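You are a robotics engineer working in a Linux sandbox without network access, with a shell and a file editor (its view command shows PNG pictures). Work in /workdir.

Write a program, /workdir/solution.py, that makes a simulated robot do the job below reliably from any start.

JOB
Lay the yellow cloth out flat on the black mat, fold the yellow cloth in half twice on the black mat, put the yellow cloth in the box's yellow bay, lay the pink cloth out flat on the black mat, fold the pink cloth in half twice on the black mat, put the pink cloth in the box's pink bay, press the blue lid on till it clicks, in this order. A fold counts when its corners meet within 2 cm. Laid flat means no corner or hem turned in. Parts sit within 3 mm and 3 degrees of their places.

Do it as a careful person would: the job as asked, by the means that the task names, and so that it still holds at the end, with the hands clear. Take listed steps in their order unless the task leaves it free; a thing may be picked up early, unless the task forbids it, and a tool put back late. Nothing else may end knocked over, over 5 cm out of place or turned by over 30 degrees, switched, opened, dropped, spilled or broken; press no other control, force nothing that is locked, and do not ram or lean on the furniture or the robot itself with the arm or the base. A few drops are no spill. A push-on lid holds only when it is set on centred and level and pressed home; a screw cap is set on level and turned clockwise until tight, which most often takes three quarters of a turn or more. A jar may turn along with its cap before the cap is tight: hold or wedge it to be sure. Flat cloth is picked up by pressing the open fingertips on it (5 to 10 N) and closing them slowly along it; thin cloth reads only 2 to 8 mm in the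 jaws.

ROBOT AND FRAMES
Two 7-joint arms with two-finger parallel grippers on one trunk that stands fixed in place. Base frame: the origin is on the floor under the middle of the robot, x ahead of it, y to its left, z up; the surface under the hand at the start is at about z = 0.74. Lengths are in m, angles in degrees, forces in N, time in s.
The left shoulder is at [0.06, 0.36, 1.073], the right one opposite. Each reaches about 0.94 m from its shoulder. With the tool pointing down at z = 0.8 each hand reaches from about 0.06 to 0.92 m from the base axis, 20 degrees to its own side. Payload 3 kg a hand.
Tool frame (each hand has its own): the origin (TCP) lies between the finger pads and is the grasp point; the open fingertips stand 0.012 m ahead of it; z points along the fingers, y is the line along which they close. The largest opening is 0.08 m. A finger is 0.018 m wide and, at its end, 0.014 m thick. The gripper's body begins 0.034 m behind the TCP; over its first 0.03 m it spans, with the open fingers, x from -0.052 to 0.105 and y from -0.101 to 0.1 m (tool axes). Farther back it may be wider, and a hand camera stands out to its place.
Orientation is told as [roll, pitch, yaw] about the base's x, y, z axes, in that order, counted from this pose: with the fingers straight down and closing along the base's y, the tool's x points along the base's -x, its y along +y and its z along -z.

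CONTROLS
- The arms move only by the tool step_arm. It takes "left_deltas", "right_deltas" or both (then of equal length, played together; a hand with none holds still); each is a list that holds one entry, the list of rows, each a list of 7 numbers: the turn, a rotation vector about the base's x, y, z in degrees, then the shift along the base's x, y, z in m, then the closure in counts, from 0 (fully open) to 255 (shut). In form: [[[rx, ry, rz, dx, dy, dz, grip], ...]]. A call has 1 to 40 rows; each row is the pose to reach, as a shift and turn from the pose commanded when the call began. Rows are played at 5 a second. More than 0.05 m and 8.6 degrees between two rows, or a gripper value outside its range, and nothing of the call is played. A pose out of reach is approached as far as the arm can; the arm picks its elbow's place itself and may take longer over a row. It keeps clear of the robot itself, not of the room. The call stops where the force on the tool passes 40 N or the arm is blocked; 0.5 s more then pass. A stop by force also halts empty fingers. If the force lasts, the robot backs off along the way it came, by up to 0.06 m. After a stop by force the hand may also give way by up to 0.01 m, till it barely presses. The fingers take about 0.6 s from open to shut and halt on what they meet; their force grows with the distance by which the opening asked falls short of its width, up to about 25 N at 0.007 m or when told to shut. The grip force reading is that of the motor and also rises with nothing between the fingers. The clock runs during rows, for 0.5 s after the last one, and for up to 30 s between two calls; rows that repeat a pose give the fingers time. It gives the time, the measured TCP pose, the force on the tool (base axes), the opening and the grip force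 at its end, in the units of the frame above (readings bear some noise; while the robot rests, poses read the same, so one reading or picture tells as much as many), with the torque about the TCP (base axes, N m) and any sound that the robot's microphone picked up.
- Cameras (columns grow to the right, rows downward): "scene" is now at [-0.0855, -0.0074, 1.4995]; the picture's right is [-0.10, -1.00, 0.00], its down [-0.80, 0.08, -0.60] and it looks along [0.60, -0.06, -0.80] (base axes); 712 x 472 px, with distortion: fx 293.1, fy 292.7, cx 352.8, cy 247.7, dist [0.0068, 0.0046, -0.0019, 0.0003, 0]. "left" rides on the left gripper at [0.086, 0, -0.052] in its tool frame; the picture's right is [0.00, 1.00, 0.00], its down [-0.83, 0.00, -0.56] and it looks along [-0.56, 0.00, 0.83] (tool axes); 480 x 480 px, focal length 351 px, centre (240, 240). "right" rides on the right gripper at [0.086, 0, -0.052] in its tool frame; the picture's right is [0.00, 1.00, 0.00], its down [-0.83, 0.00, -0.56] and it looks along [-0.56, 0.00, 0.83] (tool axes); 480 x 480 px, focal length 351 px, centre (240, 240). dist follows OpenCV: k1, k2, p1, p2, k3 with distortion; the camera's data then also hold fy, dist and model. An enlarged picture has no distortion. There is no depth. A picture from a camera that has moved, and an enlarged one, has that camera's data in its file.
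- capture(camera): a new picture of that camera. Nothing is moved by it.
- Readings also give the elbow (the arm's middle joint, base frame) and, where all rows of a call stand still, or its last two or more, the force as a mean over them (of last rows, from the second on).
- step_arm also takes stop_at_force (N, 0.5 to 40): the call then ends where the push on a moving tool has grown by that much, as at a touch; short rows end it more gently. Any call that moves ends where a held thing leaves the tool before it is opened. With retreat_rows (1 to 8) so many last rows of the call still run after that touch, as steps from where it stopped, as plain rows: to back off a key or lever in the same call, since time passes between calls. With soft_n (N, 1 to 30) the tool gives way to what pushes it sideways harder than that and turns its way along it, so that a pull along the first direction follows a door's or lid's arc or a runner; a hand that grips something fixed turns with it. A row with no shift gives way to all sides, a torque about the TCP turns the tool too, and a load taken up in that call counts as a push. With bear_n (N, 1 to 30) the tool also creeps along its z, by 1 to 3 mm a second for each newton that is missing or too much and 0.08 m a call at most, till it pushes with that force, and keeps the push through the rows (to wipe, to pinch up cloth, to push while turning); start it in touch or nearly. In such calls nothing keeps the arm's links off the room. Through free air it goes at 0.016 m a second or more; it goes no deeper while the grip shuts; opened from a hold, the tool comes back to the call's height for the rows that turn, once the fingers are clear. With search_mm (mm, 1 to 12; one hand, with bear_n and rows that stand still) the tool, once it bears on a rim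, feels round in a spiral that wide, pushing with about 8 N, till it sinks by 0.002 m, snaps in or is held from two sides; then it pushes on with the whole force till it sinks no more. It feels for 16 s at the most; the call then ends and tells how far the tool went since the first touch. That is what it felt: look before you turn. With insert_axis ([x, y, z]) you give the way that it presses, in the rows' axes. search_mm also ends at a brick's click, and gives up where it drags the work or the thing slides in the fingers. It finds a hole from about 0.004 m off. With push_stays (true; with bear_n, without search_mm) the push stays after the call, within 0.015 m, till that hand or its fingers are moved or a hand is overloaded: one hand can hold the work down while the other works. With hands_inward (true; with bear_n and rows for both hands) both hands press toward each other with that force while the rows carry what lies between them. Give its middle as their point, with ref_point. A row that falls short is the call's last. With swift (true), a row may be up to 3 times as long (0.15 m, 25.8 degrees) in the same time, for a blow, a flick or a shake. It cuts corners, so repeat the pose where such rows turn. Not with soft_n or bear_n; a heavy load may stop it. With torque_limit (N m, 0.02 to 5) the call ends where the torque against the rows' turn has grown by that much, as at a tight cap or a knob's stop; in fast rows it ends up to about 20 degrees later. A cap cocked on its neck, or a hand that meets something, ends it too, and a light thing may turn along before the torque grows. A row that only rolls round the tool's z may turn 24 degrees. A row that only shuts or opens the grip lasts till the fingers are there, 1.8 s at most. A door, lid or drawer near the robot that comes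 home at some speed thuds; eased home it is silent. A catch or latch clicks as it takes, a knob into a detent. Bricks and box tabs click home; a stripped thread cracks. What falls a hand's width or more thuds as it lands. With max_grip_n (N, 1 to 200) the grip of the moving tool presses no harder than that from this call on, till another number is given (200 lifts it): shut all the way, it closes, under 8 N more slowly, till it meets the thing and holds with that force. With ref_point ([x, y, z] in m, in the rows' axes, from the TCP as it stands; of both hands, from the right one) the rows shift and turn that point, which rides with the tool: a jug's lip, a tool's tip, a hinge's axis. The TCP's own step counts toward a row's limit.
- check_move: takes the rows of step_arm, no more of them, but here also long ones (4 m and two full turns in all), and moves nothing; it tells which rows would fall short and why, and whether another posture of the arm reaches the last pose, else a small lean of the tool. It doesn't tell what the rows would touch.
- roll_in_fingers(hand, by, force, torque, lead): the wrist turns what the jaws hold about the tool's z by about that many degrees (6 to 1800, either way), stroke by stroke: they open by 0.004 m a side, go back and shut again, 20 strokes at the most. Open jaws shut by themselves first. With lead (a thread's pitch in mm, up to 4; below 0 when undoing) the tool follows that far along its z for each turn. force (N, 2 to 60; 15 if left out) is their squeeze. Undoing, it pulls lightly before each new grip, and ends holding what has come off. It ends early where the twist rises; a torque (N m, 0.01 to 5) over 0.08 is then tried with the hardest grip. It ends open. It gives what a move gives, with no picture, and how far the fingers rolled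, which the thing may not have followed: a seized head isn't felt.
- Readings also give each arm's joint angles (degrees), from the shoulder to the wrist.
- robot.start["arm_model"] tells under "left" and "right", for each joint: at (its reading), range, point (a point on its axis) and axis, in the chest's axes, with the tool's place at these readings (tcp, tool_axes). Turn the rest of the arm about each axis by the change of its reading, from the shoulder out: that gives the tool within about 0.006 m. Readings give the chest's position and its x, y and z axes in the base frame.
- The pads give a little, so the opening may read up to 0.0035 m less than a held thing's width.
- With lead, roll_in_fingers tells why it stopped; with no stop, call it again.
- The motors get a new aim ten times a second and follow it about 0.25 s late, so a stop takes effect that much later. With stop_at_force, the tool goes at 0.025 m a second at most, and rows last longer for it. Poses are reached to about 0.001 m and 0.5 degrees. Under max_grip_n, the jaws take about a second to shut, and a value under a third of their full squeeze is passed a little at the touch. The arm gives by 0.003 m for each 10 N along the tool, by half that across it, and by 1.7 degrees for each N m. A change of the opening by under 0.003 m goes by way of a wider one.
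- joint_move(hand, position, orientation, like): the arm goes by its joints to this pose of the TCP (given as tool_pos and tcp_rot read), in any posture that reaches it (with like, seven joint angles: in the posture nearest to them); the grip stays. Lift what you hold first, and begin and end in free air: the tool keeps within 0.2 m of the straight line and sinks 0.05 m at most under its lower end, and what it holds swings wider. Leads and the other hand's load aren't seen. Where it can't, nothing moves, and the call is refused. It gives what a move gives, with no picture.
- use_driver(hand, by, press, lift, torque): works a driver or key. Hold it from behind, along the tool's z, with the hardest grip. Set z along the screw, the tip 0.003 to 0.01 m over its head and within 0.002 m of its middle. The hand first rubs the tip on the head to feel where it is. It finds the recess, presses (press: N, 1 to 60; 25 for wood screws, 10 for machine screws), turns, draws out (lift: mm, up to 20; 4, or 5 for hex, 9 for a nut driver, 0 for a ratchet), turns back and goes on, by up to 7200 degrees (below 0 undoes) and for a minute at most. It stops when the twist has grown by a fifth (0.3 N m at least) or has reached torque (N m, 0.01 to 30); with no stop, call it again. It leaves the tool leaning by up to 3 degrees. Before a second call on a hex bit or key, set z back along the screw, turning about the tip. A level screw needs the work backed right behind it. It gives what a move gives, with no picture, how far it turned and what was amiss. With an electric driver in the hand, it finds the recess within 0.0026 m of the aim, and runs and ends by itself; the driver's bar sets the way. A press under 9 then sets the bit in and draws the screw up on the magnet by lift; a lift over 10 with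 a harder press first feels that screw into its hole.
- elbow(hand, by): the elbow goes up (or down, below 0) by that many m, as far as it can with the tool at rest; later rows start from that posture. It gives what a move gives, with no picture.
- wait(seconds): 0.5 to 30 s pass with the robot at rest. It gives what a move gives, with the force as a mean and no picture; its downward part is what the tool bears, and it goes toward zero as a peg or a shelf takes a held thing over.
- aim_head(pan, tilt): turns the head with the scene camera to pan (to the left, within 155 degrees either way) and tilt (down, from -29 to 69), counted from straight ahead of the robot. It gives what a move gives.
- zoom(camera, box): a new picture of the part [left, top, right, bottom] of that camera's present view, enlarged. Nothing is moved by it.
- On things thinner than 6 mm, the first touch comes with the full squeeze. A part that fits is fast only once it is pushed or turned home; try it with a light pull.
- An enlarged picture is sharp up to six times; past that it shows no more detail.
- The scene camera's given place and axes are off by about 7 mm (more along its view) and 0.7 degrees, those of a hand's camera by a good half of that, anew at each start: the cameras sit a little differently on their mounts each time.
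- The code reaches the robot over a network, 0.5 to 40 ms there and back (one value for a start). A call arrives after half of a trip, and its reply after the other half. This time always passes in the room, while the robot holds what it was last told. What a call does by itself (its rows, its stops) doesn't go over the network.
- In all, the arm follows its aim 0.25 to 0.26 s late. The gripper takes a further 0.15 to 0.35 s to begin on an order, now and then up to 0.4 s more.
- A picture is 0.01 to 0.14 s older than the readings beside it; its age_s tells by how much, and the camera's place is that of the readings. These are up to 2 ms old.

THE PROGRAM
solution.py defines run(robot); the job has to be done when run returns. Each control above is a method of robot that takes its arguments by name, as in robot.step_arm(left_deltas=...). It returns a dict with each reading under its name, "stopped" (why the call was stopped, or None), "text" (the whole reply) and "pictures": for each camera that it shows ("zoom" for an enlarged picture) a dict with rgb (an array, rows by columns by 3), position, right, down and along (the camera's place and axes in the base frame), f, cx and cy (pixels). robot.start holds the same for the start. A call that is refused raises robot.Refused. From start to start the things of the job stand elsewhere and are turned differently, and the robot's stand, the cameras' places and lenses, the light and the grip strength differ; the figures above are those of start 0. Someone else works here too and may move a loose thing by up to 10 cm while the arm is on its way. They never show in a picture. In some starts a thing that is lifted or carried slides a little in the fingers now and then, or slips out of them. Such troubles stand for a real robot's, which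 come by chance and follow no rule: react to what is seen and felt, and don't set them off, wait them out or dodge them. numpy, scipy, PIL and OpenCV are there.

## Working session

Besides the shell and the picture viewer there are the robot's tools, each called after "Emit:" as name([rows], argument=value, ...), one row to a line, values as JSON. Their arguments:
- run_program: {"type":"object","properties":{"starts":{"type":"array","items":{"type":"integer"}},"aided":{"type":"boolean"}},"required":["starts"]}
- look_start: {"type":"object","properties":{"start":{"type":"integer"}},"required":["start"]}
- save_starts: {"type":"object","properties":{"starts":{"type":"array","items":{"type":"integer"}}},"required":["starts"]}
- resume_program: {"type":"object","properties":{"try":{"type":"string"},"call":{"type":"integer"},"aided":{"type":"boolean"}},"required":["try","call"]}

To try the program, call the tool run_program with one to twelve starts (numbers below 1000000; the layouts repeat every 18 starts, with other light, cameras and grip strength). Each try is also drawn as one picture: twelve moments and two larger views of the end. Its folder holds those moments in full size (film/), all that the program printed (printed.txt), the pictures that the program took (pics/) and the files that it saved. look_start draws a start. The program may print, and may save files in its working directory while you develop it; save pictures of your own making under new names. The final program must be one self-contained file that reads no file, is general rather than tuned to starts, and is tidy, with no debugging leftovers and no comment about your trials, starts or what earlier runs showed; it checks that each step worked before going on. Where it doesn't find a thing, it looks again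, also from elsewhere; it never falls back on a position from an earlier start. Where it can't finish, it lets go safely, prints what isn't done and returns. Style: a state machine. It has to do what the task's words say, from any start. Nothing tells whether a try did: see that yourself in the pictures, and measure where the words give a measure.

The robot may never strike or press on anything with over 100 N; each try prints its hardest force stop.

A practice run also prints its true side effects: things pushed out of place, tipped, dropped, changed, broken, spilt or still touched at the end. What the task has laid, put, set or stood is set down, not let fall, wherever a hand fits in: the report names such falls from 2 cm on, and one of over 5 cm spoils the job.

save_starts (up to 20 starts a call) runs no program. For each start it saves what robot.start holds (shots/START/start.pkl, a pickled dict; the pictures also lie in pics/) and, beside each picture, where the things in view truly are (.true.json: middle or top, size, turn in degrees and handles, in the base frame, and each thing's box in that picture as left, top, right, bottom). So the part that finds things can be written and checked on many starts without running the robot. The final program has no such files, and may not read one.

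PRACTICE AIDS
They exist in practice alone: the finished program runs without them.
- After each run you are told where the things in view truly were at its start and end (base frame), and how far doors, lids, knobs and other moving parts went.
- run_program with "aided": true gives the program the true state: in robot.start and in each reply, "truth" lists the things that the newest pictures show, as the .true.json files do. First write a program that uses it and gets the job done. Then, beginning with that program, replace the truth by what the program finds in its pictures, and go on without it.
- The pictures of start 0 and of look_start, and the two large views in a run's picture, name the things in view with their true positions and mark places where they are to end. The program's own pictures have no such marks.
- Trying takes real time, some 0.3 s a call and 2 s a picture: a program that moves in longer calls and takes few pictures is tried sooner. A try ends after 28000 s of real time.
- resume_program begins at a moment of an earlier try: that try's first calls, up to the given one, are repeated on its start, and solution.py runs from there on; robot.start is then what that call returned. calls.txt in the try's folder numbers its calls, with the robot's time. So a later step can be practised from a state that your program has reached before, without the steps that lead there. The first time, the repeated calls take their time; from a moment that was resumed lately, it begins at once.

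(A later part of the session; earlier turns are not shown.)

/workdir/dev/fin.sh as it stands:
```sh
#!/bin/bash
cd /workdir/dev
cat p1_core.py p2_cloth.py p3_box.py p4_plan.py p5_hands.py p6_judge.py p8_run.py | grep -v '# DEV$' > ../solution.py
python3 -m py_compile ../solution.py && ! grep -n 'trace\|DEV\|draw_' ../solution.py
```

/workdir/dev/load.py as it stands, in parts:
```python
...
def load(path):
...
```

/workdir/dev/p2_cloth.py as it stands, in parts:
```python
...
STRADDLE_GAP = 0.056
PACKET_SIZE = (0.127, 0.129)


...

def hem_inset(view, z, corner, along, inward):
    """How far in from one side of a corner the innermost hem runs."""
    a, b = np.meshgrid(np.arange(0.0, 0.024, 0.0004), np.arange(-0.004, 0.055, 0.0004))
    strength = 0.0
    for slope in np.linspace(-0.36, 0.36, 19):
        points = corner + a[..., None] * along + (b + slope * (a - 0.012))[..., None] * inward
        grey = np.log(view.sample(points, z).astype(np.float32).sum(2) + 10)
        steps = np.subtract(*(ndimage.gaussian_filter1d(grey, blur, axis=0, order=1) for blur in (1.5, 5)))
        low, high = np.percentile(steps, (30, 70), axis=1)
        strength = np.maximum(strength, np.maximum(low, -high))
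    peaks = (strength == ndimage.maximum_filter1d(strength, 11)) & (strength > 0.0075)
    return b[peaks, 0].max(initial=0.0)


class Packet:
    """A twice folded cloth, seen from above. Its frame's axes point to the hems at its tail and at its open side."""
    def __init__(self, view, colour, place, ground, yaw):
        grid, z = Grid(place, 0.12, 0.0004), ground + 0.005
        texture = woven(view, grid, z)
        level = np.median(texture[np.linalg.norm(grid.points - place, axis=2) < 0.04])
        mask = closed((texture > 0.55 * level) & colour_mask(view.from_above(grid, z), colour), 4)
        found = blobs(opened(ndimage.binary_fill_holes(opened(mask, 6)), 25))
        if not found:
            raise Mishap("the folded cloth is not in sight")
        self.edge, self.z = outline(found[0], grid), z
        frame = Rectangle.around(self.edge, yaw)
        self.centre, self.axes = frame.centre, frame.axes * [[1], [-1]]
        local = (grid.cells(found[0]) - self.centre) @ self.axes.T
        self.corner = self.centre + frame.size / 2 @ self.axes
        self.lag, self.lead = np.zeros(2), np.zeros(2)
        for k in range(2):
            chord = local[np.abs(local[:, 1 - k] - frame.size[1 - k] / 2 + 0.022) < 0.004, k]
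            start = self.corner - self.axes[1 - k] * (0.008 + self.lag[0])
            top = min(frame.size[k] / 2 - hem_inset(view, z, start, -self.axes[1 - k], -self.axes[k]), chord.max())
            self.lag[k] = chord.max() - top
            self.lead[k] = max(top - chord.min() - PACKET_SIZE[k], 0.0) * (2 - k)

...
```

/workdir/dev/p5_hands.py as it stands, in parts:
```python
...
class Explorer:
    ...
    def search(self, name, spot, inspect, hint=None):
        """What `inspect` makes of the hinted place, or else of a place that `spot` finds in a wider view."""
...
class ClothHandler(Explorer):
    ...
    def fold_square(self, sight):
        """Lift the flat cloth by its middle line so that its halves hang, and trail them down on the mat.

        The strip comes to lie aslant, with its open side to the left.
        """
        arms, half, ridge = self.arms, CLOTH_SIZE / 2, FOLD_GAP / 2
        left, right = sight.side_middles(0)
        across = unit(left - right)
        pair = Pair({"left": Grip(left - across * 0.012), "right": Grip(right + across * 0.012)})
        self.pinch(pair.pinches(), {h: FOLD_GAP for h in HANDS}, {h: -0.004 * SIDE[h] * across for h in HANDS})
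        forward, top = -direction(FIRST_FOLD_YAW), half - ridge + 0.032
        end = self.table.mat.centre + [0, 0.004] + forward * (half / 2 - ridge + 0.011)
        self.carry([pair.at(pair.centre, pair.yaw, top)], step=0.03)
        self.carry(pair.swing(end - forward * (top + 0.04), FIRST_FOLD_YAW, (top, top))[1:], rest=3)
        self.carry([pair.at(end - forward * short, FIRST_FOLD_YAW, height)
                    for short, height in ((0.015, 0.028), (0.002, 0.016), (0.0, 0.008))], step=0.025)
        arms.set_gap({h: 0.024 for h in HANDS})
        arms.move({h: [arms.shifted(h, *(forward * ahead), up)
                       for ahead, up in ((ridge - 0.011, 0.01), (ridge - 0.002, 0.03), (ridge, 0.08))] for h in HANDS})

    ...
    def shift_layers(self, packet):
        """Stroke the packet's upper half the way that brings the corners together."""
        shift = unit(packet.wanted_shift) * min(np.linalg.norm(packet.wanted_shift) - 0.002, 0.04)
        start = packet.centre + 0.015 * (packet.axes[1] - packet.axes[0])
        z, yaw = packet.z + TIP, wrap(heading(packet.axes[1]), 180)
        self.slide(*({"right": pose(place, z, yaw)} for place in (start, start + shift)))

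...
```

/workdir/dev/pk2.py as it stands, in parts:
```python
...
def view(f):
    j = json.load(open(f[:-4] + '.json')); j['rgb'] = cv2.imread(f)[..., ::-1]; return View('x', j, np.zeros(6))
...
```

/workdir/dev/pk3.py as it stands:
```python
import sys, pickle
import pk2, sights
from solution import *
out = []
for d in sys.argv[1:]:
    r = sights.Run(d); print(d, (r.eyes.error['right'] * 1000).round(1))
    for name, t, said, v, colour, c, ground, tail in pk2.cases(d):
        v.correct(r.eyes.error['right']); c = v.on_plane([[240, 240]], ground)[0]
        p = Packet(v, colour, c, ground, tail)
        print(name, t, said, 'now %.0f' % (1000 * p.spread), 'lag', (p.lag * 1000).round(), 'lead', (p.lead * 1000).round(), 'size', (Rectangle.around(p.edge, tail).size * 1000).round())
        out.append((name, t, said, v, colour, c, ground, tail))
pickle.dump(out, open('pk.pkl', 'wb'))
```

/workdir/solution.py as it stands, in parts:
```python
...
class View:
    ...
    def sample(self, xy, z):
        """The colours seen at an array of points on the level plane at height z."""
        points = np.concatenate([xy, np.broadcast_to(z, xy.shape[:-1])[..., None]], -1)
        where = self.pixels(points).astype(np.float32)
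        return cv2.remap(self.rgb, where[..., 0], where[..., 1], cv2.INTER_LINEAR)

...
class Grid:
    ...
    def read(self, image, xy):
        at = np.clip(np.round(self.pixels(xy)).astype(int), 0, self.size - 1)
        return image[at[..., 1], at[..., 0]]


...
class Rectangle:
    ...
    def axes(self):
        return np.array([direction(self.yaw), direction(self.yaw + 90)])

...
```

```bash
cd /workdir/dev; python3 - <<'EOF'
s = open('p2_cloth.py').read()
a = '''    """How far in from one side of a corner the innermost hem runs."""
    a, b = np.meshgrid(np.arange(0.0, 0.024, 0.0004), np.arange(-0.004, 0.055, 0.0004))'''
b = '''    """How far in from one side of a corner the innermost hem runs; the filters get a margin beyond the search."""
    a, b = np.meshgrid(np.arange(0.0, 0.024, 0.0004), np.arange(-0.004, HEM_SEARCH + 0.008, 0.0004))'''
assert a in s; s = s.replace(a, b)
a = "& (strength > 0.0075)\n"; assert s.count(a) == 1
s = s.replace(a, "& (strength > 0.0075) & (b[:, 0] < HEM_SEARCH)\n")
a = "PACKET_SIZE = (0.127, 0.129)\n"; assert s.count(a) == 1
s = s.replace(a, a + "HEM_SEARCH = 0.055\n")
open('p2_cloth.py', 'w').write(s)
import re
s = open('p5_hands.py').read()
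s, n = re.subn(r"        packet = Packet\(fine, colour, place, ground, tail\)\n(?:.*# DEV\n)*        return packet\n", "        return Packet(fine, colour, place, ground, tail)\n", s); assert n == 1
a = "- 0.002, 0.04)"; assert s.count(a) == 1
s = s.replace(a, "- 0.002, 0.03)")
open('p5_hands.py', 'w').write(s)
EOF
./fin.sh; diff old/final_b.py ../solution.py; cp ../solution.py old/final_c.py; awk 'length>120' ../solution.py; python3 - <<'EOF'
import sys, pickle
sys.path.insert(0, '/workdir')
from solution import *
r = [(said, round(1000 * Packet(v, colour, c, ground, tail).spread)) for name, t, said, v, colour, c, ground, tail in pickle.load(open('/workdir/dev/pk.pkl', 'rb'))]
print(len(r), [x for x in r if abs(x[0] - x[1]) > 2])
EOF
```

```text
496a497
> HEM_SEARCH = 0.055
809,810c810,811
<     """How far in from one side of a corner the innermost hem runs."""
<     a, b = np.meshgrid(np.arange(0.0, 0.024, 0.0004), np.arange(-0.004, 0.055, 0.0004))
---
>     """How far in from one side of a corner the innermost hem runs; the filters get a margin beyond the search."""
>     a, b = np.meshgrid(np.arange(0.0, 0.024, 0.0004), np.arange(-0.004, HEM_SEARCH + 0.008, 0.0004))
818c819
<     peaks = (strength == ndimage.maximum_filter1d(strength, 11)) & (strength > 0.0075)
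---
>     peaks = (strength == ndimage.maximum_filter1d(strength, 11)) & (strength > 0.0075) & (b[:, 0] < HEM_SEARCH)
1395,1396c1396
<         packet = Packet(fine, colour, place, ground, tail)
<         return packet
---
>         return Packet(fine, colour, place, ground, tail)
1668c1668
<         shift = unit(packet.wanted_shift) * min(np.linalg.norm(packet.wanted_shift) - 0.002, 0.04)
---
>         shift = unit(packet.wanted_shift) * min(np.linalg.norm(packet.wanted_shift) - 0.002, 0.03)
91 [(12, 19), (55, 10), (12, 15)]
```

Emit:
run_program(starts=[118,121])

```text
start 118: the program ran to its end; ended at 589 s after 537 calls; force stops 0; side effects: none; picture: runs/146_start118/film.png
truly, at the start (base frame, m): yellow cloth middle [0.529, 0.385, 0.759]; black mat top [0.595, 0.07, 0.742], turned -90.0 degrees; box's yellow bay top [0.517, -0.205, 0.744], turned -90.0 degrees; pink cloth middle [0.751, 0.375, 0.76]; box's pink bay top [0.692, -0.205, 0.744], turned -90.0 degrees; blue lid middle [0.622, -0.458, 0.757], turned -103.0 degrees; grey wipe box middle [0.605, -0.205, 0.76], turned -90.0 degrees
truly, at the end (base frame, m): yellow cloth middle [0.514, -0.192, 0.75]; black mat top [0.595, 0.07, 0.742], turned -90.0 degrees; box's yellow bay top [0.518, -0.206, 0.744], turned -90.0 degrees; pink cloth middle [0.695, -0.203, 0.749]; box's pink bay top [0.693, -0.205, 0.744], turned -90.0 degrees; blue lid middle [0.605, -0.205, 0.791], turned -90.0 degrees; ring nut middle [0.54, -0.625, 0.744], turned -90.0 degrees; thumb nut middle [0.475, -0.66, 0.746], turned -90.0 degrees; yellow knob middle [0.615, -0.615, 0.749], turned -160.0 degrees; ring nut middle [0.54, -0.672, 0.744], turned -90.0 degrees; thumb nut middle [0.475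, -0.72, 0.746], turned -90.0 degrees; blue knob middle [0.615, -0.667, 0.749], turned -110.0 degrees; ring nut middle [0.54, -0.719, 0.744], turned -90.0 degrees; folded work t-shirt middle [0.625, 0.728, 0.769], turned -89.0 degrees; folded work t-shirt middle [0.621, 0.718, 0.749], turned -91.0 degrees; red knob middle [0.615, -0.719, 0.749], turned -50.0 degrees
   17.0 s  the yellow cloth is not flat yet, it covers 162 cm2
   43.2 s  the yellow cloth is not flat yet, it covers 206 cm2
   69.9 s  the yellow cloth is not flat yet, it covers 237 cm2
   95.7 s  the yellow cloth is not flat yet, it covers 236 cm2
  124.0 s  the yellow cloth is not flat yet, it covers 302 cm2
  155.3 s  the yellow cloth is not flat yet, it covers 427 cm2
  182.9 s  the yellow cloth is not flat yet, it covers 529 cm2
  195.8 s  the yellow cloth is laid out, 253 by 256 mm
  221.0 s  after the first fold it is 256 by 126 mm
  240.6 s  after the second fold it is 128 by 128 mm
  243.1 s  on the mat its corners lie within 10 mm
  255.4 s  on the mat its corners lie within 4 mm
  280.8 s  in the bay its corners lie within 20 mm
  291.4 s  in the bay its corners lie within 32 mm
  302.4 s  in the bay its corners lie within 14 mm
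  314.1 s  in the bay its corners lie within 8 mm
  319.9 s  the pink cloth is not flat yet, it covers 106 cm2
  344.1 s  the pink cloth is not flat yet, it covers 191 cm2
  370.5 s  the pink cloth is not flat yet, it covers 432 cm2
  405.4 s  the pink cloth is not flat yet, it covers 300 cm2
  433.6 s  the pink cloth is not flat yet, it covers 573 cm2
  448.9 s  the pink cloth is laid out, 256 by 254 mm
  474.8 s  after the first fold it is 255 by 128 mm
  498.2 s  after the second fold it is 127 by 128 mm
  500.7 s  on the mat its corners lie within 9 mm
  512.7 s  on the mat its corners lie within 7 mm
  539.7 s  in the bay its corners lie within 15 mm
  550.1 s  in the bay its corners lie within 10 mm
Done: both cloths are folded and boxed, the lid is on.

start 121: the program ran to its end; ended at 542 s after 487 calls; force stops 4, the hardest at 40 N; side effects: none; picture: runs/146_start121/film.png
truly, at the start (base frame, m): yellow cloth middle [0.487, 0.347, 0.76]; black mat top [0.545, 0.07, 0.742], turned -90.0 degrees; box's yellow bay top [0.467, -0.205, 0.744], turned -90.0 degrees; pink cloth middle [0.727, 0.308, 0.757]; box's pink bay top [0.642, -0.205, 0.744], turned -90.0 degrees; blue lid middle [0.58, -0.42, 0.757], turned -90.0 degrees; grey wipe box middle [0.555, -0.205, 0.76], turned -90.0 degrees
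truly, at the end (base frame, m): yellow cloth middle [0.468, -0.204, 0.75]; black mat top [0.545, 0.07, 0.742], turned -90.0 degrees; box's yellow bay top [0.469, -0.204, 0.744], turned -90.0 degrees; pink cloth middle [0.648, -0.21, 0.75]; box's pink bay top [0.644, -0.205, 0.744], turned -90.0 degrees; blue lid middle [0.556, -0.205, 0.791], turned -90.0 degrees; ring nut middle [0.49, -0.625, 0.744], turned -90.0 degrees; yellow knob middle [0.565, -0.615, 0.749], turned -160.0 degrees; thumb nut middle [0.425, -0.66, 0.746], turned -90.0 degrees; ring nut middle [0.49, -0.672, 0.744], turned -90.0 degrees; blue knob middle [0.565, -0.667, 0.749], turned -110.0 degrees; thumb nut middle [0.425, -0.72, 0.746], turned -90.0 degrees; ring nut middle [0.49, -0.719, 0.744], turned -90.0 degrees; folded work t-shirt middle [0.575, 0.728, 0.769], turned -89.0 degrees; red knob middle [0.565, -0.719, 0.749], turned -50.0 degrees; folded work t-shirt middle [0.571, 0.718, 0.749], turned -91.0 degrees
   16.3 s  the yellow cloth is not flat yet, it covers 152 cm2
   52.9 s  the yellow cloth is not flat yet, it covers 188 cm2
   80.0 s  the yellow cloth is not flat yet, it covers 162 cm2
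  111.8 s  the yellow cloth is not flat yet, it covers 230 cm2
  152.1 s  the yellow cloth is not flat yet, it covers 422 cm2
  177.8 s  the yellow cloth is not flat yet, it covers 549 cm2
  192.1 s  the yellow cloth is not flat yet, it covers 649 cm2
  205.2 s  the yellow cloth is laid out, 257 by 257 mm
  230.6 s  after the first fold it is 257 by 127 mm
  252.3 s  after the second fold it is 128 by 129 mm
  254.8 s  on the mat its corners lie within 8 mm
  266.5 s  on the mat its corners lie within 8 mm
  292.3 s  in the bay its corners lie within 15 mm
  303.1 s  in the bay its corners lie within 8 mm
  308.7 s  the pink cloth is not flat yet, it covers 155 cm2
  335.5 s  the pink cloth is not flat yet, it covers 280 cm2
  363.8 s  the pink cloth is not flat yet, it covers 299 cm2
  392.4 s  the pink cloth is not flat yet, it covers 562 cm2
  407.9 s  the pink cloth is laid out, 256 by 257 mm
  435.0 s  after the first fold it is 259 by 127 mm
  459.5 s  after the second fold it is 127 by 128 mm
  462.2 s  on the mat its corners lie within 5 mm
  493.0 s  in the bay its corners lie within 14 mm
  503.8 s  in the bay its corners lie within 8 mm
Done: both cloths are folded and boxed, the lid is on.
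```

```bash
cd /workdir/dev; rm -f m.png; python3 key.py key 8 250 ../runs/146_start118 ../runs/146_start121; cp m.png k146.png; python3 key.py 275-315 4 480 ../runs/146_start118; cp m.png k146b.png
```

```text
(no output)
```

View /workdir/dev/k146.png

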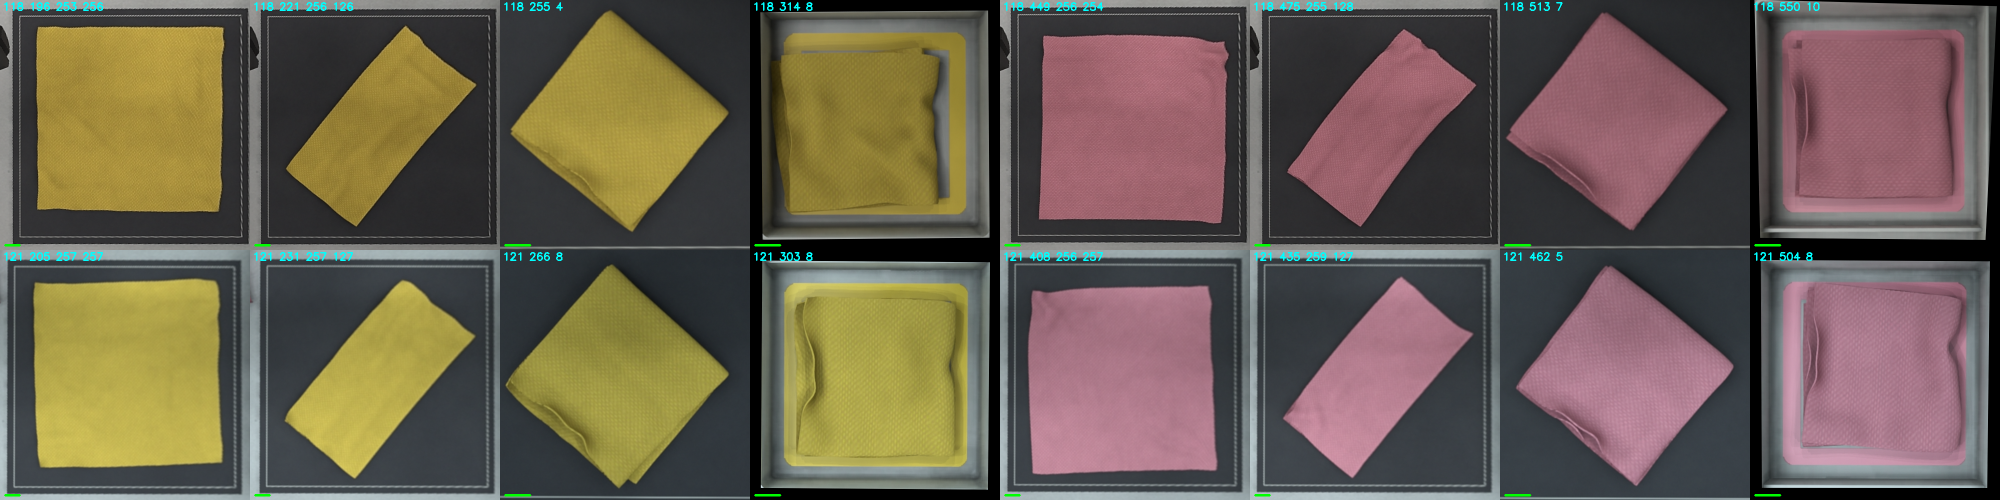

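View /workdir/dev/k146b.png

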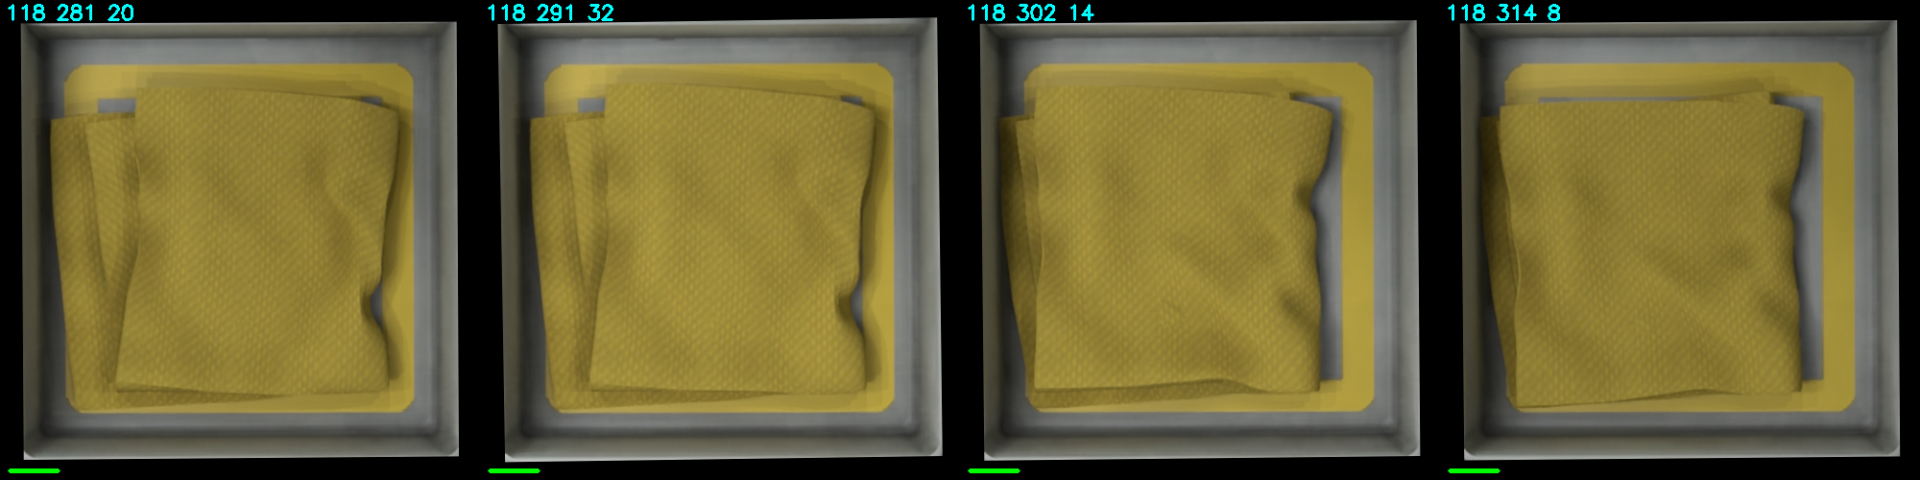

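```bash
cd /workdir/dev; cp pk.pkl pk_old.pkl; python3 pk3.py ../runs/146_start* | grep -v calib; cp pk.pkl pk_146.pkl; cat > pk5.py <<'EOF'
import sys, pickle
sys.path.insert(0, '/workdir')
import solution as S
from solution import *
log = []
def new(view, z, corner, along, inward):
    a, b = np.meshgrid(np.arange(0.0, 0.024, 0.0004), np.arange(-0.004, 0.063, 0.0004))
    strength = 0.0
    for slope in np.linspace(-0.36, 0.36, 19):
        points = corner + a[..., None] * along + (b + slope * (a - 0.012))[..., None] * inward
        grey = np.log(view.sample(points, z).astype(np.float32).sum(2) + 10)
        steps = np.subtract(*(ndimage.gaussian_filter1d(grey, blur, axis=0, order=1) for blur in (1.5, 5)))
        low, high = np.percentile(steps, (30, 70), axis=1)
        strength = np.maximum(strength, np.maximum(low, -high))
    peaks = (strength == ndimage.maximum_filter1d(strength, 11)) & (b[:, 0] < 0.055)
    log.append(' '.join('%.0f:%.0f' % (1000 * x, 1e4 * s) for x, s in zip(b[peaks, 0], strength[peaks]) if s > 0.004))
    return b[peaks & (strength > 0.0075), 0].max(initial=0.0)
S.hem_inset = new
for name, t, said, v, colour, c, ground, tail in pickle.load(open('pk_146.pkl', 'rb')) + pickle.load(open('pk_old.pkl', 'rb')):
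    log.clear(); p = Packet(v, colour, c, ground, tail)
    if p.lead[0] > 0.003 or name == '118': print(name, t, said, (p.lag * 1000).round(), (p.lead * 1000).round(), log[0])
EOF
python3 pk5.py
```

```text
../runs/146_start118 [-3.7  2.9 -2.2  4.8  5.3 -3.1]
118 243.1 10 now 10 lag [10.  0.] lead [0. 0.] size [129. 129.]
118 255.4 4 now 5 lag [0. 0.] lead [5. 0.] size [130. 130.]
118 280.8 20 now 37 lag [37.  0.] lead [0. 0.] size [145. 136.]
118 291.4 32 now 32 lag [32.  0.] lead [0. 0.] size [144. 138.]
118 302.4 14 now 14 lag [10.  0.] lead [1. 7.] size [138. 137.]
118 314.1 8 now 7 lag [7. 0.] lead [0. 1.] size [135. 130.]
118 500.7 9 now 9 lag [8. 4.] lead [0. 0.] size [128. 131.]
118 512.7 7 now 7 lag [7. 0.] lead [0. 0.] size [132. 130.]
118 539.7 15 now 15 lag [15.  0.] lead [0. 0.] size [135. 130.]
118 550.1 10 now 11 lag [1. 0.] lead [10.  0.] size [134. 130.]
../runs/146_start121 [-0.4  2.4 -2.6  6.6  1.9 -0.4]
121 254.8 8 now 8 lag [8. 0.] lead [0. 0.] size [130. 130.]
121 266.5 8 now 8 lag [6. 0.] lead [0. 4.] size [131. 133.]
121 292.3 15 now 15 lag [14.  0.] lead [0. 5.] size [132. 136.]
121 303.1 8 now 8 lag [8. 2.] lead [0. 1.] size [132. 132.]
121 462.2 5 now 5 lag [5. 0.] lead [0. 0.] size [128. 132.]
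121 493.0 14 now 14 lag [14.  2.] lead [0. 0.] size [133. 132.]
121 503.8 8 now 7 lag [7. 2.] lead [0. 0.] size [128. 136.]
118 243.1 10 [10.  0.] [0. 0.] 1:1118 11:130
118 255.4 4 [0. 0.] [5. 0.] 0:1186 9:55
118 280.8 20 [37.  0.] [0. 0.] -3:605 0:1522 16:157 19:59 37:79
118 291.4 32 [32.  0.] [0. 0.] -3:575 1:863 10:48 15:89 19:56 32:86
118 302.4 14 [10.  0.] [1. 7.] -1:469 6:159 10:115 14:75
118 314.1 8 [7. 0.] [0. 1.] -1:614 8:615
118 500.7 9 [8. 4.] [0. 0.] 0:1275 8:169
118 512.7 7 [7. 0.] [0. 0.] 0:1314 7:186
118 539.7 15 [15.  0.] [0. 0.] 4:93 17:128
118 550.1 10 [1. 0.] [10.  0.] -3:269 2:158 13:51
105 386.0 12 [0. 6.] [10.  0.] 0:1519
105 860.2 12 [1. 1.] [18.  0.] 0:1317
114 421.3 9 [1. 0.] [8. 4.] 2:1287
114 639.6 8 [1. 0.] [4. 7.] 2:1047
106 244.9 8 [0. 0.] [7. 2.] 0:1559
106 295.3 17 [12.  5.] [4. 0.] -1:309 6:82 12:87
106 308.3 17 [12.  5.] [4. 0.] -3:116 1:332 5:88 12:81
107 517.1 18 [14.  5.] [3. 0.] -3:414 6:128 8:131 15:127 18:138 25:41
117 1770.4 13 [7. 0.] [5. 1.] 0:1572 7:158
119 1170.8 12 [2. 3.] [9. 0.] -3:93 2:403
112 366.2 10 [0. 0.] [6. 7.] 1:1683
112 686.9 3 [0. 1.] [3. 0.] 1:1405
115 572.5 8 [0. 5.] [3. 0.] 0:1294
115 623.8 19 [12.  2.] [6. 3.] -1:213 2:415 13:190 28:42 47:44
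125 341.7 12 [ 0. 12.] [9. 0.] 1:1333
125 355.6 11 [0. 6.] [9. 0.] 0:1159
```

```bash
cd /workdir/dev; python3 - <<'EOF'
s = open('pk5.py').read()
s = s.replace("for x, s in zip(b[peaks, 0], strength[peaks]) if s > 0.004))", "for x, s in zip(b[peaks, 0], strength[peaks]) if s > 0.005 and x > 0.003 + b[peaks & (strength > 0.0075), 0].max(initial=0.0)))")
s = s[:s.index("for name, t, said")] + '''
rng = np.random.default_rng(int(sys.argv[1]))
for name, t, said, v, colour, c, ground, tail in pickle.load(open('pk_146.pkl', 'rb')) + pickle.load(open('pk_old.pkl', 'rb')):
    for j in rng.normal(0, 0.002, (3, 2)):
        log.clear(); p = Packet(v, colour, c + j, ground, tail)
        if any(log): print(name, t, said, log)
'''
open('pk6.py', 'w').write(s)
EOF
(OMP_NUM_THREADS=1 python3 pk6.py 1 > a1.txt & OMP_NUM_THREADS=1 python3 pk6.py 2 > a2.txt; wait); cat a1.txt a2.txt | sort | awk '{k=$1" "$2" "$3; $1=$2=$3=""; a[k]=a[k] $0} END {for (k in a) print k, a[k]}' | sed 's/  */ /g' | sort
```

```text
106 244.9 8 ['', '28:50'] ['', '28:53'] ['', '28:53'] ['', '28:56'] ['', '28:58']
106 270.0 16 ['', '25:51'] ['', '25:54']
106 281.8 15 ['', '23:51'] ['', '23:53']
106 295.3 17 ['', '24:54'] ['', '25:53']
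106 308.3 17 ['', '25:53']
106 515.5 2 ['', '8:51']
107 454.8 14 ['20:67', ''] ['20:67', ''] ['20:68', ''] ['20:68', ''] ['20:69', '']
107 480.4 25 ['', '3:61'] ['', '3:63'] ['', '3:64'] ['', '3:65'] ['', '4:66'] ['', '4:70']
107 505.1 18 ['24:53', ''] ['25:51', '']
107 517.1 18 ['24:51', ''] ['24:51', '']
112 354.0 8 ['', '16:50'] ['', '16:51'] ['', '16:53'] ['', '16:54'] ['', '16:55']
112 366.2 10 ['', '14:55'] ['', '14:57'] ['', '14:59'] ['', '14:63'] ['', '14:65']
112 394.3 14 ['', '16:51'] ['', '16:52'] ['', '16:53']
112 405.4 8 ['', '17:55 39:54']
115 1597.3 14 ['', '7:63'] ['', '7:69'] ['', '7:74']
115 840.2 10 ['30:50', '']
118 255.4 4 ['10:53', ''] ['10:54', ''] ['9:52', ''] ['9:54', ''] ['9:56', '']
118 280.8 20 ['19:56 36:75', '14:60'] ['20:57 37:74', '14:63']
118 302.4 14 ['14:69', ''] ['14:73', ''] ['14:74', ''] ['15:72', '']
118 550.1 10 ['13:54', ''] ['13:54', ''] ['13:55', ''] ['13:56', ''] ['13:58', ''] ['13:61', '']
119 1160.1 14 ['', '3:66'] ['', '3:67']
119 818.7 16 ['', '11:55']
```

```bash
cd /workdir/dev; python3 - <<'EOF'
s = open('p2_cloth.py').read()
for a, b in (("def hem_inset(view, z, corner, along, inward):", "def hem_inset(view, z, corner, along, inward, faintest):"),
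             ("(strength > 0.0075)", "(strength > faintest)"),
             ("HEM_SEARCH = 0.055\n", "HEM_SEARCH = 0.055\nFAINTEST_HEM = (0.006, 0.0075)\n"),
             ("            top = min(frame.size[k] / 2 - hem_inset(view, z, start, -self.axes[1 - k], -self.axes[k]), chord.max())\n",
              "            inset = hem_inset(view, z, start, -self.axes[1 - k], -self.axes[k], FAINTEST_HEM[k])\n            top = min(frame.size[k] / 2 - inset, chord.max())\n")):
    assert s.count(a) == 1, a
    s = s.replace(a, b)
open('p2_cloth.py', 'w').write(s)
EOF
./fin.sh; diff old/final_c.py ../solution.py; cp ../solution.py old/final_d.py; awk 'length>120' ../solution.py; python3 - <<'EOF'
import sys, pickle
sys.path.insert(0, '/workdir')
from solution import *
r = [(name, t, said, round(1000 * Packet(v, colour, c, ground, tail).spread)) for f in ('pk_old', 'pk_146') for name, t, said, v, colour, c, ground, tail in pickle.load(open('/workdir/dev/%s.pkl' % f, 'rb'))]
print(len(r), [x for x in r if abs(x[2] - x[3]) > 2])
EOF
```

```text
497a498
> FAINTEST_HEM = (0.006, 0.0075)
809c810
< def hem_inset(view, z, corner, along, inward):
---
> def hem_inset(view, z, corner, along, inward, faintest):
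819c820
<     peaks = (strength == ndimage.maximum_filter1d(strength, 11)) & (strength > 0.0075) & (b[:, 0] < HEM_SEARCH)
---
>     peaks = (strength == ndimage.maximum_filter1d(strength, 11)) & (strength > faintest) & (b[:, 0] < HEM_SEARCH)
843c844,845
<             top = min(frame.size[k] / 2 - hem_inset(view, z, start, -self.axes[1 - k], -self.axes[k]), chord.max())
---
>             inset = hem_inset(view, z, start, -self.axes[1 - k], -self.axes[k], FAINTEST_HEM[k])
>             top = min(frame.size[k] / 2 - inset, chord.max())
108 [('105', 860.2, 12, 19), ('107', 454.8, 14, 17), ('115', 1585.2, 55, 10), ('125', 341.7, 12, 15), ('118', 280.8, 20, 37)]
```

Emit:
run_program(starts=[109,120])

```text
start 109: the program ran to its end; ended at 1039 s after 920 calls; force stops 1, the hardest at 40 N; side effects: none; picture: runs/147_start109/film.png
truly, at the start (base frame, m): yellow cloth middle [0.449, 0.402, 0.761]; black mat top [0.545, 0.07, 0.742], turned -90.0 degrees; box's yellow bay top [0.467, -0.205, 0.744], turned -90.0 degrees; pink cloth middle [0.72, 0.404, 0.755]; box's pink bay top [0.642, -0.205, 0.744], turned -90.0 degrees; blue lid middle [0.555, -0.412, 0.757], turned -93.0 degrees; grey wipe box middle [0.555, -0.205, 0.76], turned -90.0 degrees; folded work t-shirt middle [0.575, 0.728, 0.769], turned -89.0 degrees
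truly, at the end (base frame, m): yellow cloth middle [0.468, -0.212, 0.749]; black mat top [0.545, 0.07, 0.742], turned -90.0 degrees; box's yellow bay top [0.468, -0.207, 0.744], turned -90.0 degrees; pink cloth middle [0.641, -0.208, 0.749]; box's pink bay top [0.643, -0.206, 0.744], turned -90.0 degrees; blue lid middle [0.556, -0.207, 0.791], turned -90.0 degrees; ring nut middle [0.49, -0.625, 0.744], turned -90.0 degrees; yellow knob middle [0.565, -0.615, 0.749], turned -160.0 degrees; thumb nut middle [0.425, -0.66, 0.746], turned -90.0 degrees; ring nut middle [0.49, -0.672, 0.744], turned -90.0 degrees; blue knob middle [0.565, -0.667, 0.749], turned -110.0 degrees; folded work t-shirt middle [0.575, 0.728, 0.769], turned -89.0 degrees; thumb nut middle [0.425, -0.72, 0.746], turned -90.0 degrees; ring nut middle [0.49, -0.719, 0.744], turned -90.0 degrees; folded work t-shirt middle [0.571, 0.718, 0.749], turned -91.0 degrees; red knob middle [0.565, -0.719, 0.749], turned -50.0 degrees
2
  175.9 s  the yellow cloth is laid out, 259 by 259 mm
  203.7 s  after the first fold it is 260 by 129 mm
  220.0 s  the hold on the strip's end was too thin for both layers
  221.9 s  after the first fold it is 260 by 128 mm
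  242.4 s  after the second fold it is 142 by 134 mm
  242.4 s  the yellow cloth is not flat yet, it covers 165 cm2
  269.4 s  the yellow cloth is not flat yet, it covers 174 cm2
  298.8 s  the yellow cloth is not flat yet, it covers 167 cm2
  325.4 s  the yellow cloth is not flat yet, it covers 164 cm2
  359.9 s  the yellow cloth is not flat yet, it covers 132 cm2
  384.0 s  the yellow cloth is not flat yet, it covers 126 cm2
  410.8 s  the yellow cloth is not flat yet, it covers 181 cm2
  437.4 s  the yellow cloth is not flat yet, it covers 159 cm2
  463.0 s  the yellow cloth is not flat yet, it covers 320 cm2
  493.8 s  the yellow cloth is not flat yet, it covers 527 cm2
  516.1 s  the yellow cloth is not flat yet, it covers 600 cm2
  527.8 s  the yellow cloth is not flat yet, it covers 624 cm2
  542.2 s  the yellow cloth is not flat yet, it covers 624 cm2
  558.5 s  the yellow cloth is not flat yet, it covers 621 cm2
  574.5 s  the yellow cloth is not flat yet, it covers 620 cm2
  607.4 s  the yellow cloth is not flat yet, it covers 503 cm2
  621.0 s  the yellow cloth is not flat yet, it covers 503 cm2
  647.2 s  the yellow cloth is not flat yet, it covers 574 cm2
  663.1 s  the yellow cloth is not flat yet, it covers 641 cm2
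  675.9 s  the yellow cloth is laid out, 256 by 260 mm
  708.2 s  after the first fold it is 260 by 127 mm
  728.8 s  after the second fold it is 130 by 129 mm
  731.2 s  on the mat its corners lie within 7 mm
  744.4 s  on the mat its corners lie within 11 mm
  771.5 s  in the bay its corners lie within 16 mm
  783.1 s  in the bay its corners lie within 6 mm
  788.7 s  the pink cloth is not flat yet, it covers 177 cm2
  813.0 s  the pink cloth is not flat yet, it covers 279 cm2
  841.6 s  the pink cloth is not flat yet, it covers 305 cm2
  874.0 s  the pink cloth is not flat yet, it covers 506 cm2
  887.9 s  the pink cloth is laid out, 259 by 257 mm
  924.7 s  after the first fold it is 260 by 126 mm
  945.9 s  after the second fold it is 129 by 129 mm
  948.4 s  on the mat its corners lie within 8 mm
  961.1 s  on the mat its corners lie within 6 mm
  987.0 s  in the bay its corners lie within 17 mm
  999.0 s  in the bay its corners lie within 11 mm
Done: both cloths are folded and boxed, the lid is on.

start 120: the program ran to its end; ended at 1461 s after 1294 calls; force stops 7, the hardest at 40 N; side effects: none; picture: runs/147_start120/film.png
truly, at the start (base frame, m): yellow cloth middle [0.546, 0.369, 0.762]; black mat top [0.645, 0.02, 0.742], turned -90.0 degrees; box's yellow bay top [0.567, -0.255, 0.744], turned -90.0 degrees; pink cloth middle [0.799, 0.299, 0.757]; box's pink bay top [0.742, -0.255, 0.744], turned -90.0 degrees; blue lid middle [0.685, -0.465, 0.757], turned -89.0 degrees; grey wipe box middle [0.655, -0.255, 0.76], turned -90.0 degrees
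truly, at the end (base frame, m): yellow cloth middle [0.567, -0.269, 0.75]; black mat top [0.645, 0.02, 0.742], turned -90.0 degrees; box's yellow bay top [0.57, -0.255, 0.744], turned -90.0 degrees; pink cloth middle [0.744, -0.257, 0.75]; box's pink bay top [0.745, -0.256, 0.744], turned -90.0 degrees; blue lid middle [0.657, -0.256, 0.791], turned -90.0 degrees; thumb nut middle [0.525, -0.71, 0.746], turned -90.0 degrees; ring nut middle [0.59, -0.675, 0.744], turned -90.0 degrees; folded work t-shirt middle [0.675, 0.678, 0.769], turned -89.0 degrees; folded work t-shirt middle [0.671, 0.668, 0.749], turned -91.0 degrees; yellow knob middle [0.665, -0.665, 0.749], turned -160.0 degrees; ring nut middle [0.59, -0.722, 0.744], turned -90.0 degrees; thumb nut middle [0.525, -0.77, 0.746], turned -90.0 degrees; grey wipe box middle [0.657, -0.256, 0.76], turned -90.0 degrees
pink cloth is not flat yet, it covers 171 cm2
  593.6 s  the pink cloth is not flat yet, it covers 277 cm2
  628.5 s  trouble in flatten: the cloth slipped from a hand
  638.8 s  the pink cloth is not flat yet, it covers 276 cm2
  674.6 s  the pink cloth is not flat yet, it covers 473 cm2
  688.4 s  the pink cloth is not flat yet, it covers 641 cm2
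  703.1 s  the pink cloth is laid out, 260 by 255 mm
  732.4 s  after the first fold it is 258 by 129 mm
  754.3 s  after the second fold it is 131 by 129 mm
  757.9 s  on the mat its corners lie within 54 mm
  771.9 s  on the mat its corners lie within 52 mm
  773.8 s  the pink cloth is not flat yet, it covers 168 cm2
  799.5 s  the pink cloth is not flat yet, it covers 148 cm2
  823.6 s  the pink cloth is not flat yet, it covers 188 cm2
  847.5 s  the pink cloth is not flat yet, it covers 226 cm2
  874.3 s  the pink cloth is not flat yet, it covers 248 cm2
  902.9 s  the pink cloth is not flat yet, it covers 273 cm2
  930.7 s  the pink cloth is not flat yet, it covers 207 cm2
  959.0 s  the pink cloth is not flat yet, it covers 362 cm2
  976.5 s  trouble in flatten: the cloth slipped from a hand
  995.7 s  the pink cloth is not flat yet, it covers 226 cm2
 1029.2 s  the pink cloth is not flat yet, it covers 289 cm2
 1058.1 s  the pink cloth is not flat yet, it covers 398 cm2
 1089.4 s  the pink cloth is not flat yet, it covers 552 cm2
 1104.8 s  the pink cloth is not flat yet, it covers 619 cm2
 1119.8 s  the pink cloth is not flat yet, it covers 623 cm2
 1132.9 s  the pink cloth is not flat yet, it covers 619 cm2
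 1157.1 s  the pink cloth is not flat yet, it covers 561 cm2
 1170.4 s  the pink cloth is not flat yet, it covers 565 cm2
 1208.2 s  the pink cloth is not flat yet, it covers 558 cm2
 1221.6 s  the pink cloth is not flat yet, it covers 654 cm2
 1235.0 s  the pink cloth is not flat yet, it covers 651 cm2
 1251.3 s  the pink cloth is not flat yet, it covers 652 cm2
 1274.8 s  the pink cloth is not flat yet, it covers 596 cm2
 1287.9 s  the pink cloth is not flat yet, it covers 602 cm2
 1312.9 s  the pink cloth is not flat yet, it covers 604 cm2
 1326.9 s  the pink cloth is laid out, 260 by 259 mm
 1356.9 s  after the first fold it is 262 by 125 mm
 1378.5 s  after the second fold it is 128 by 129 mm
 1381.5 s  on the mat its corners lie within 5 mm
 1408.2 s  in the bay its corners lie within 24 mm
 1419.0 s  in the bay its corners lie within 6 mm
Done: both cloths are folded and boxed, the lid is on.
```

```bash
cd /workdir/dev; rm -f m.png; timeout 25 python3 key.py key 9 220 ../runs/147_start109 ../runs/147_start120; grep -H "trouble" ../runs/143_start119/printed.txt ../runs/14[567]_start*/printed.txt | cut -c9-130; cmp ../solution.py old/final_d.py && echo same
```

```text
143_start119/printed.txt:  518.0 s  trouble in fold_again: only 3.5 mm in the jaws, so the strip's lower layer was not tak
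143_start119/printed.txt:  548.9 s  trouble in fold_again: only 3.4 mm in the jaws, so the strip's lower layer was not tak
143_start119/printed.txt:  575.5 s  trouble in fold_again: only 3.1 mm in the jaws, so the strip's lower layer was not tak
143_start119/printed.txt:  600.1 s  trouble in flatten: the cloth slipped from a hand
145_start115/printed.txt:  378.7 s  trouble in flatten: left hand out of reach, approached as far as the arm can: row 12 (
145_start125/printed.txt:  537.4 s  trouble in flatten: the cloth slipped from a hand
145_start125/printed.txt:  574.6 s  trouble in flatten: the cloth slipped from a hand
147_start120/printed.txt:  628.5 s  trouble in flatten: the cloth slipped from a hand
147_start120/printed.txt:  976.5 s  trouble in flatten: the cloth slipped from a hand
same
```

View /workdir/dev/m.png

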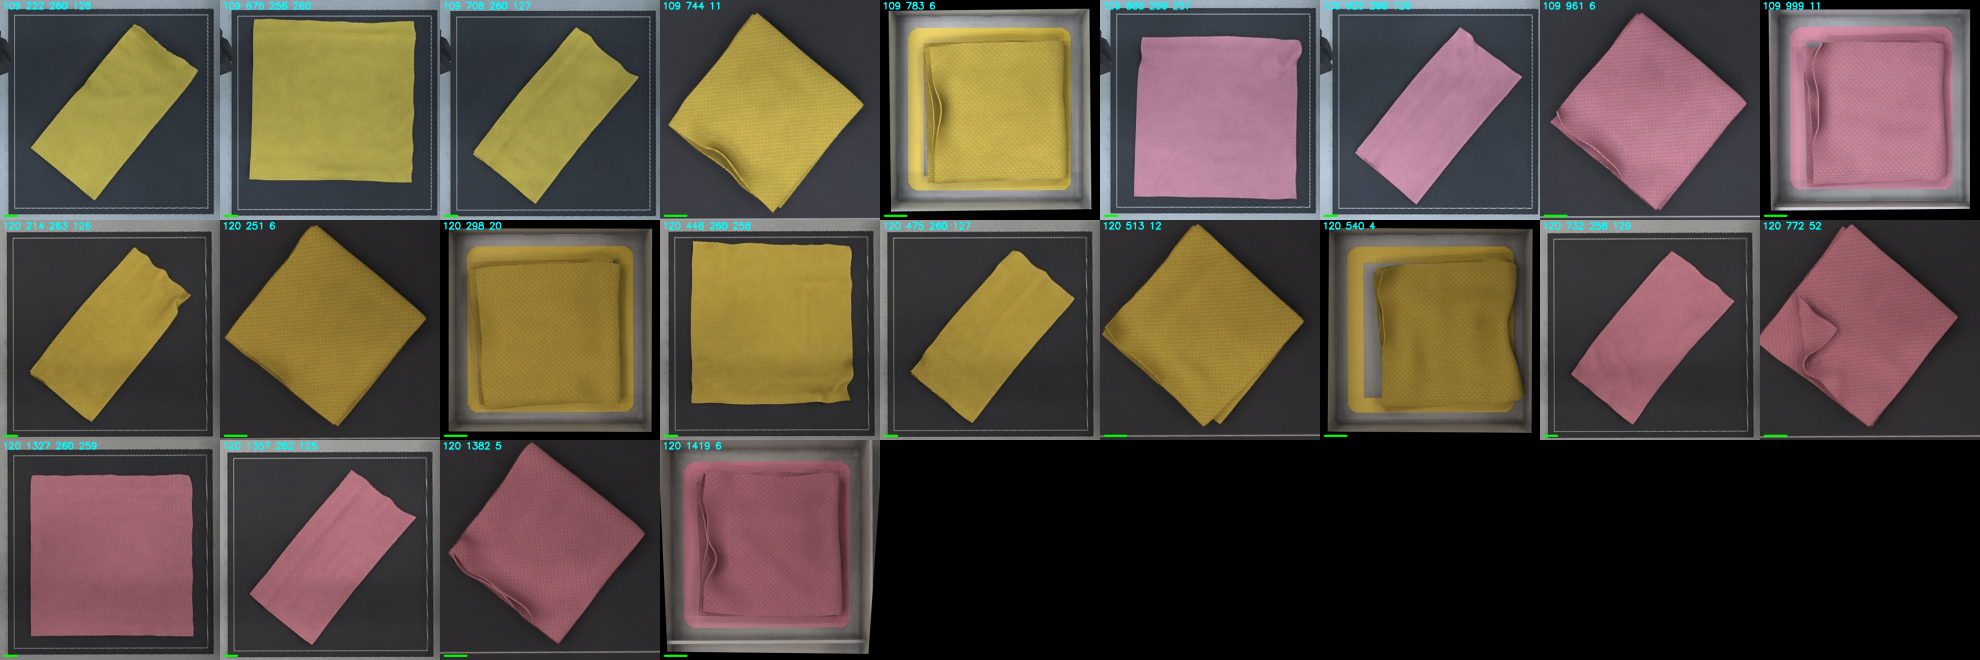

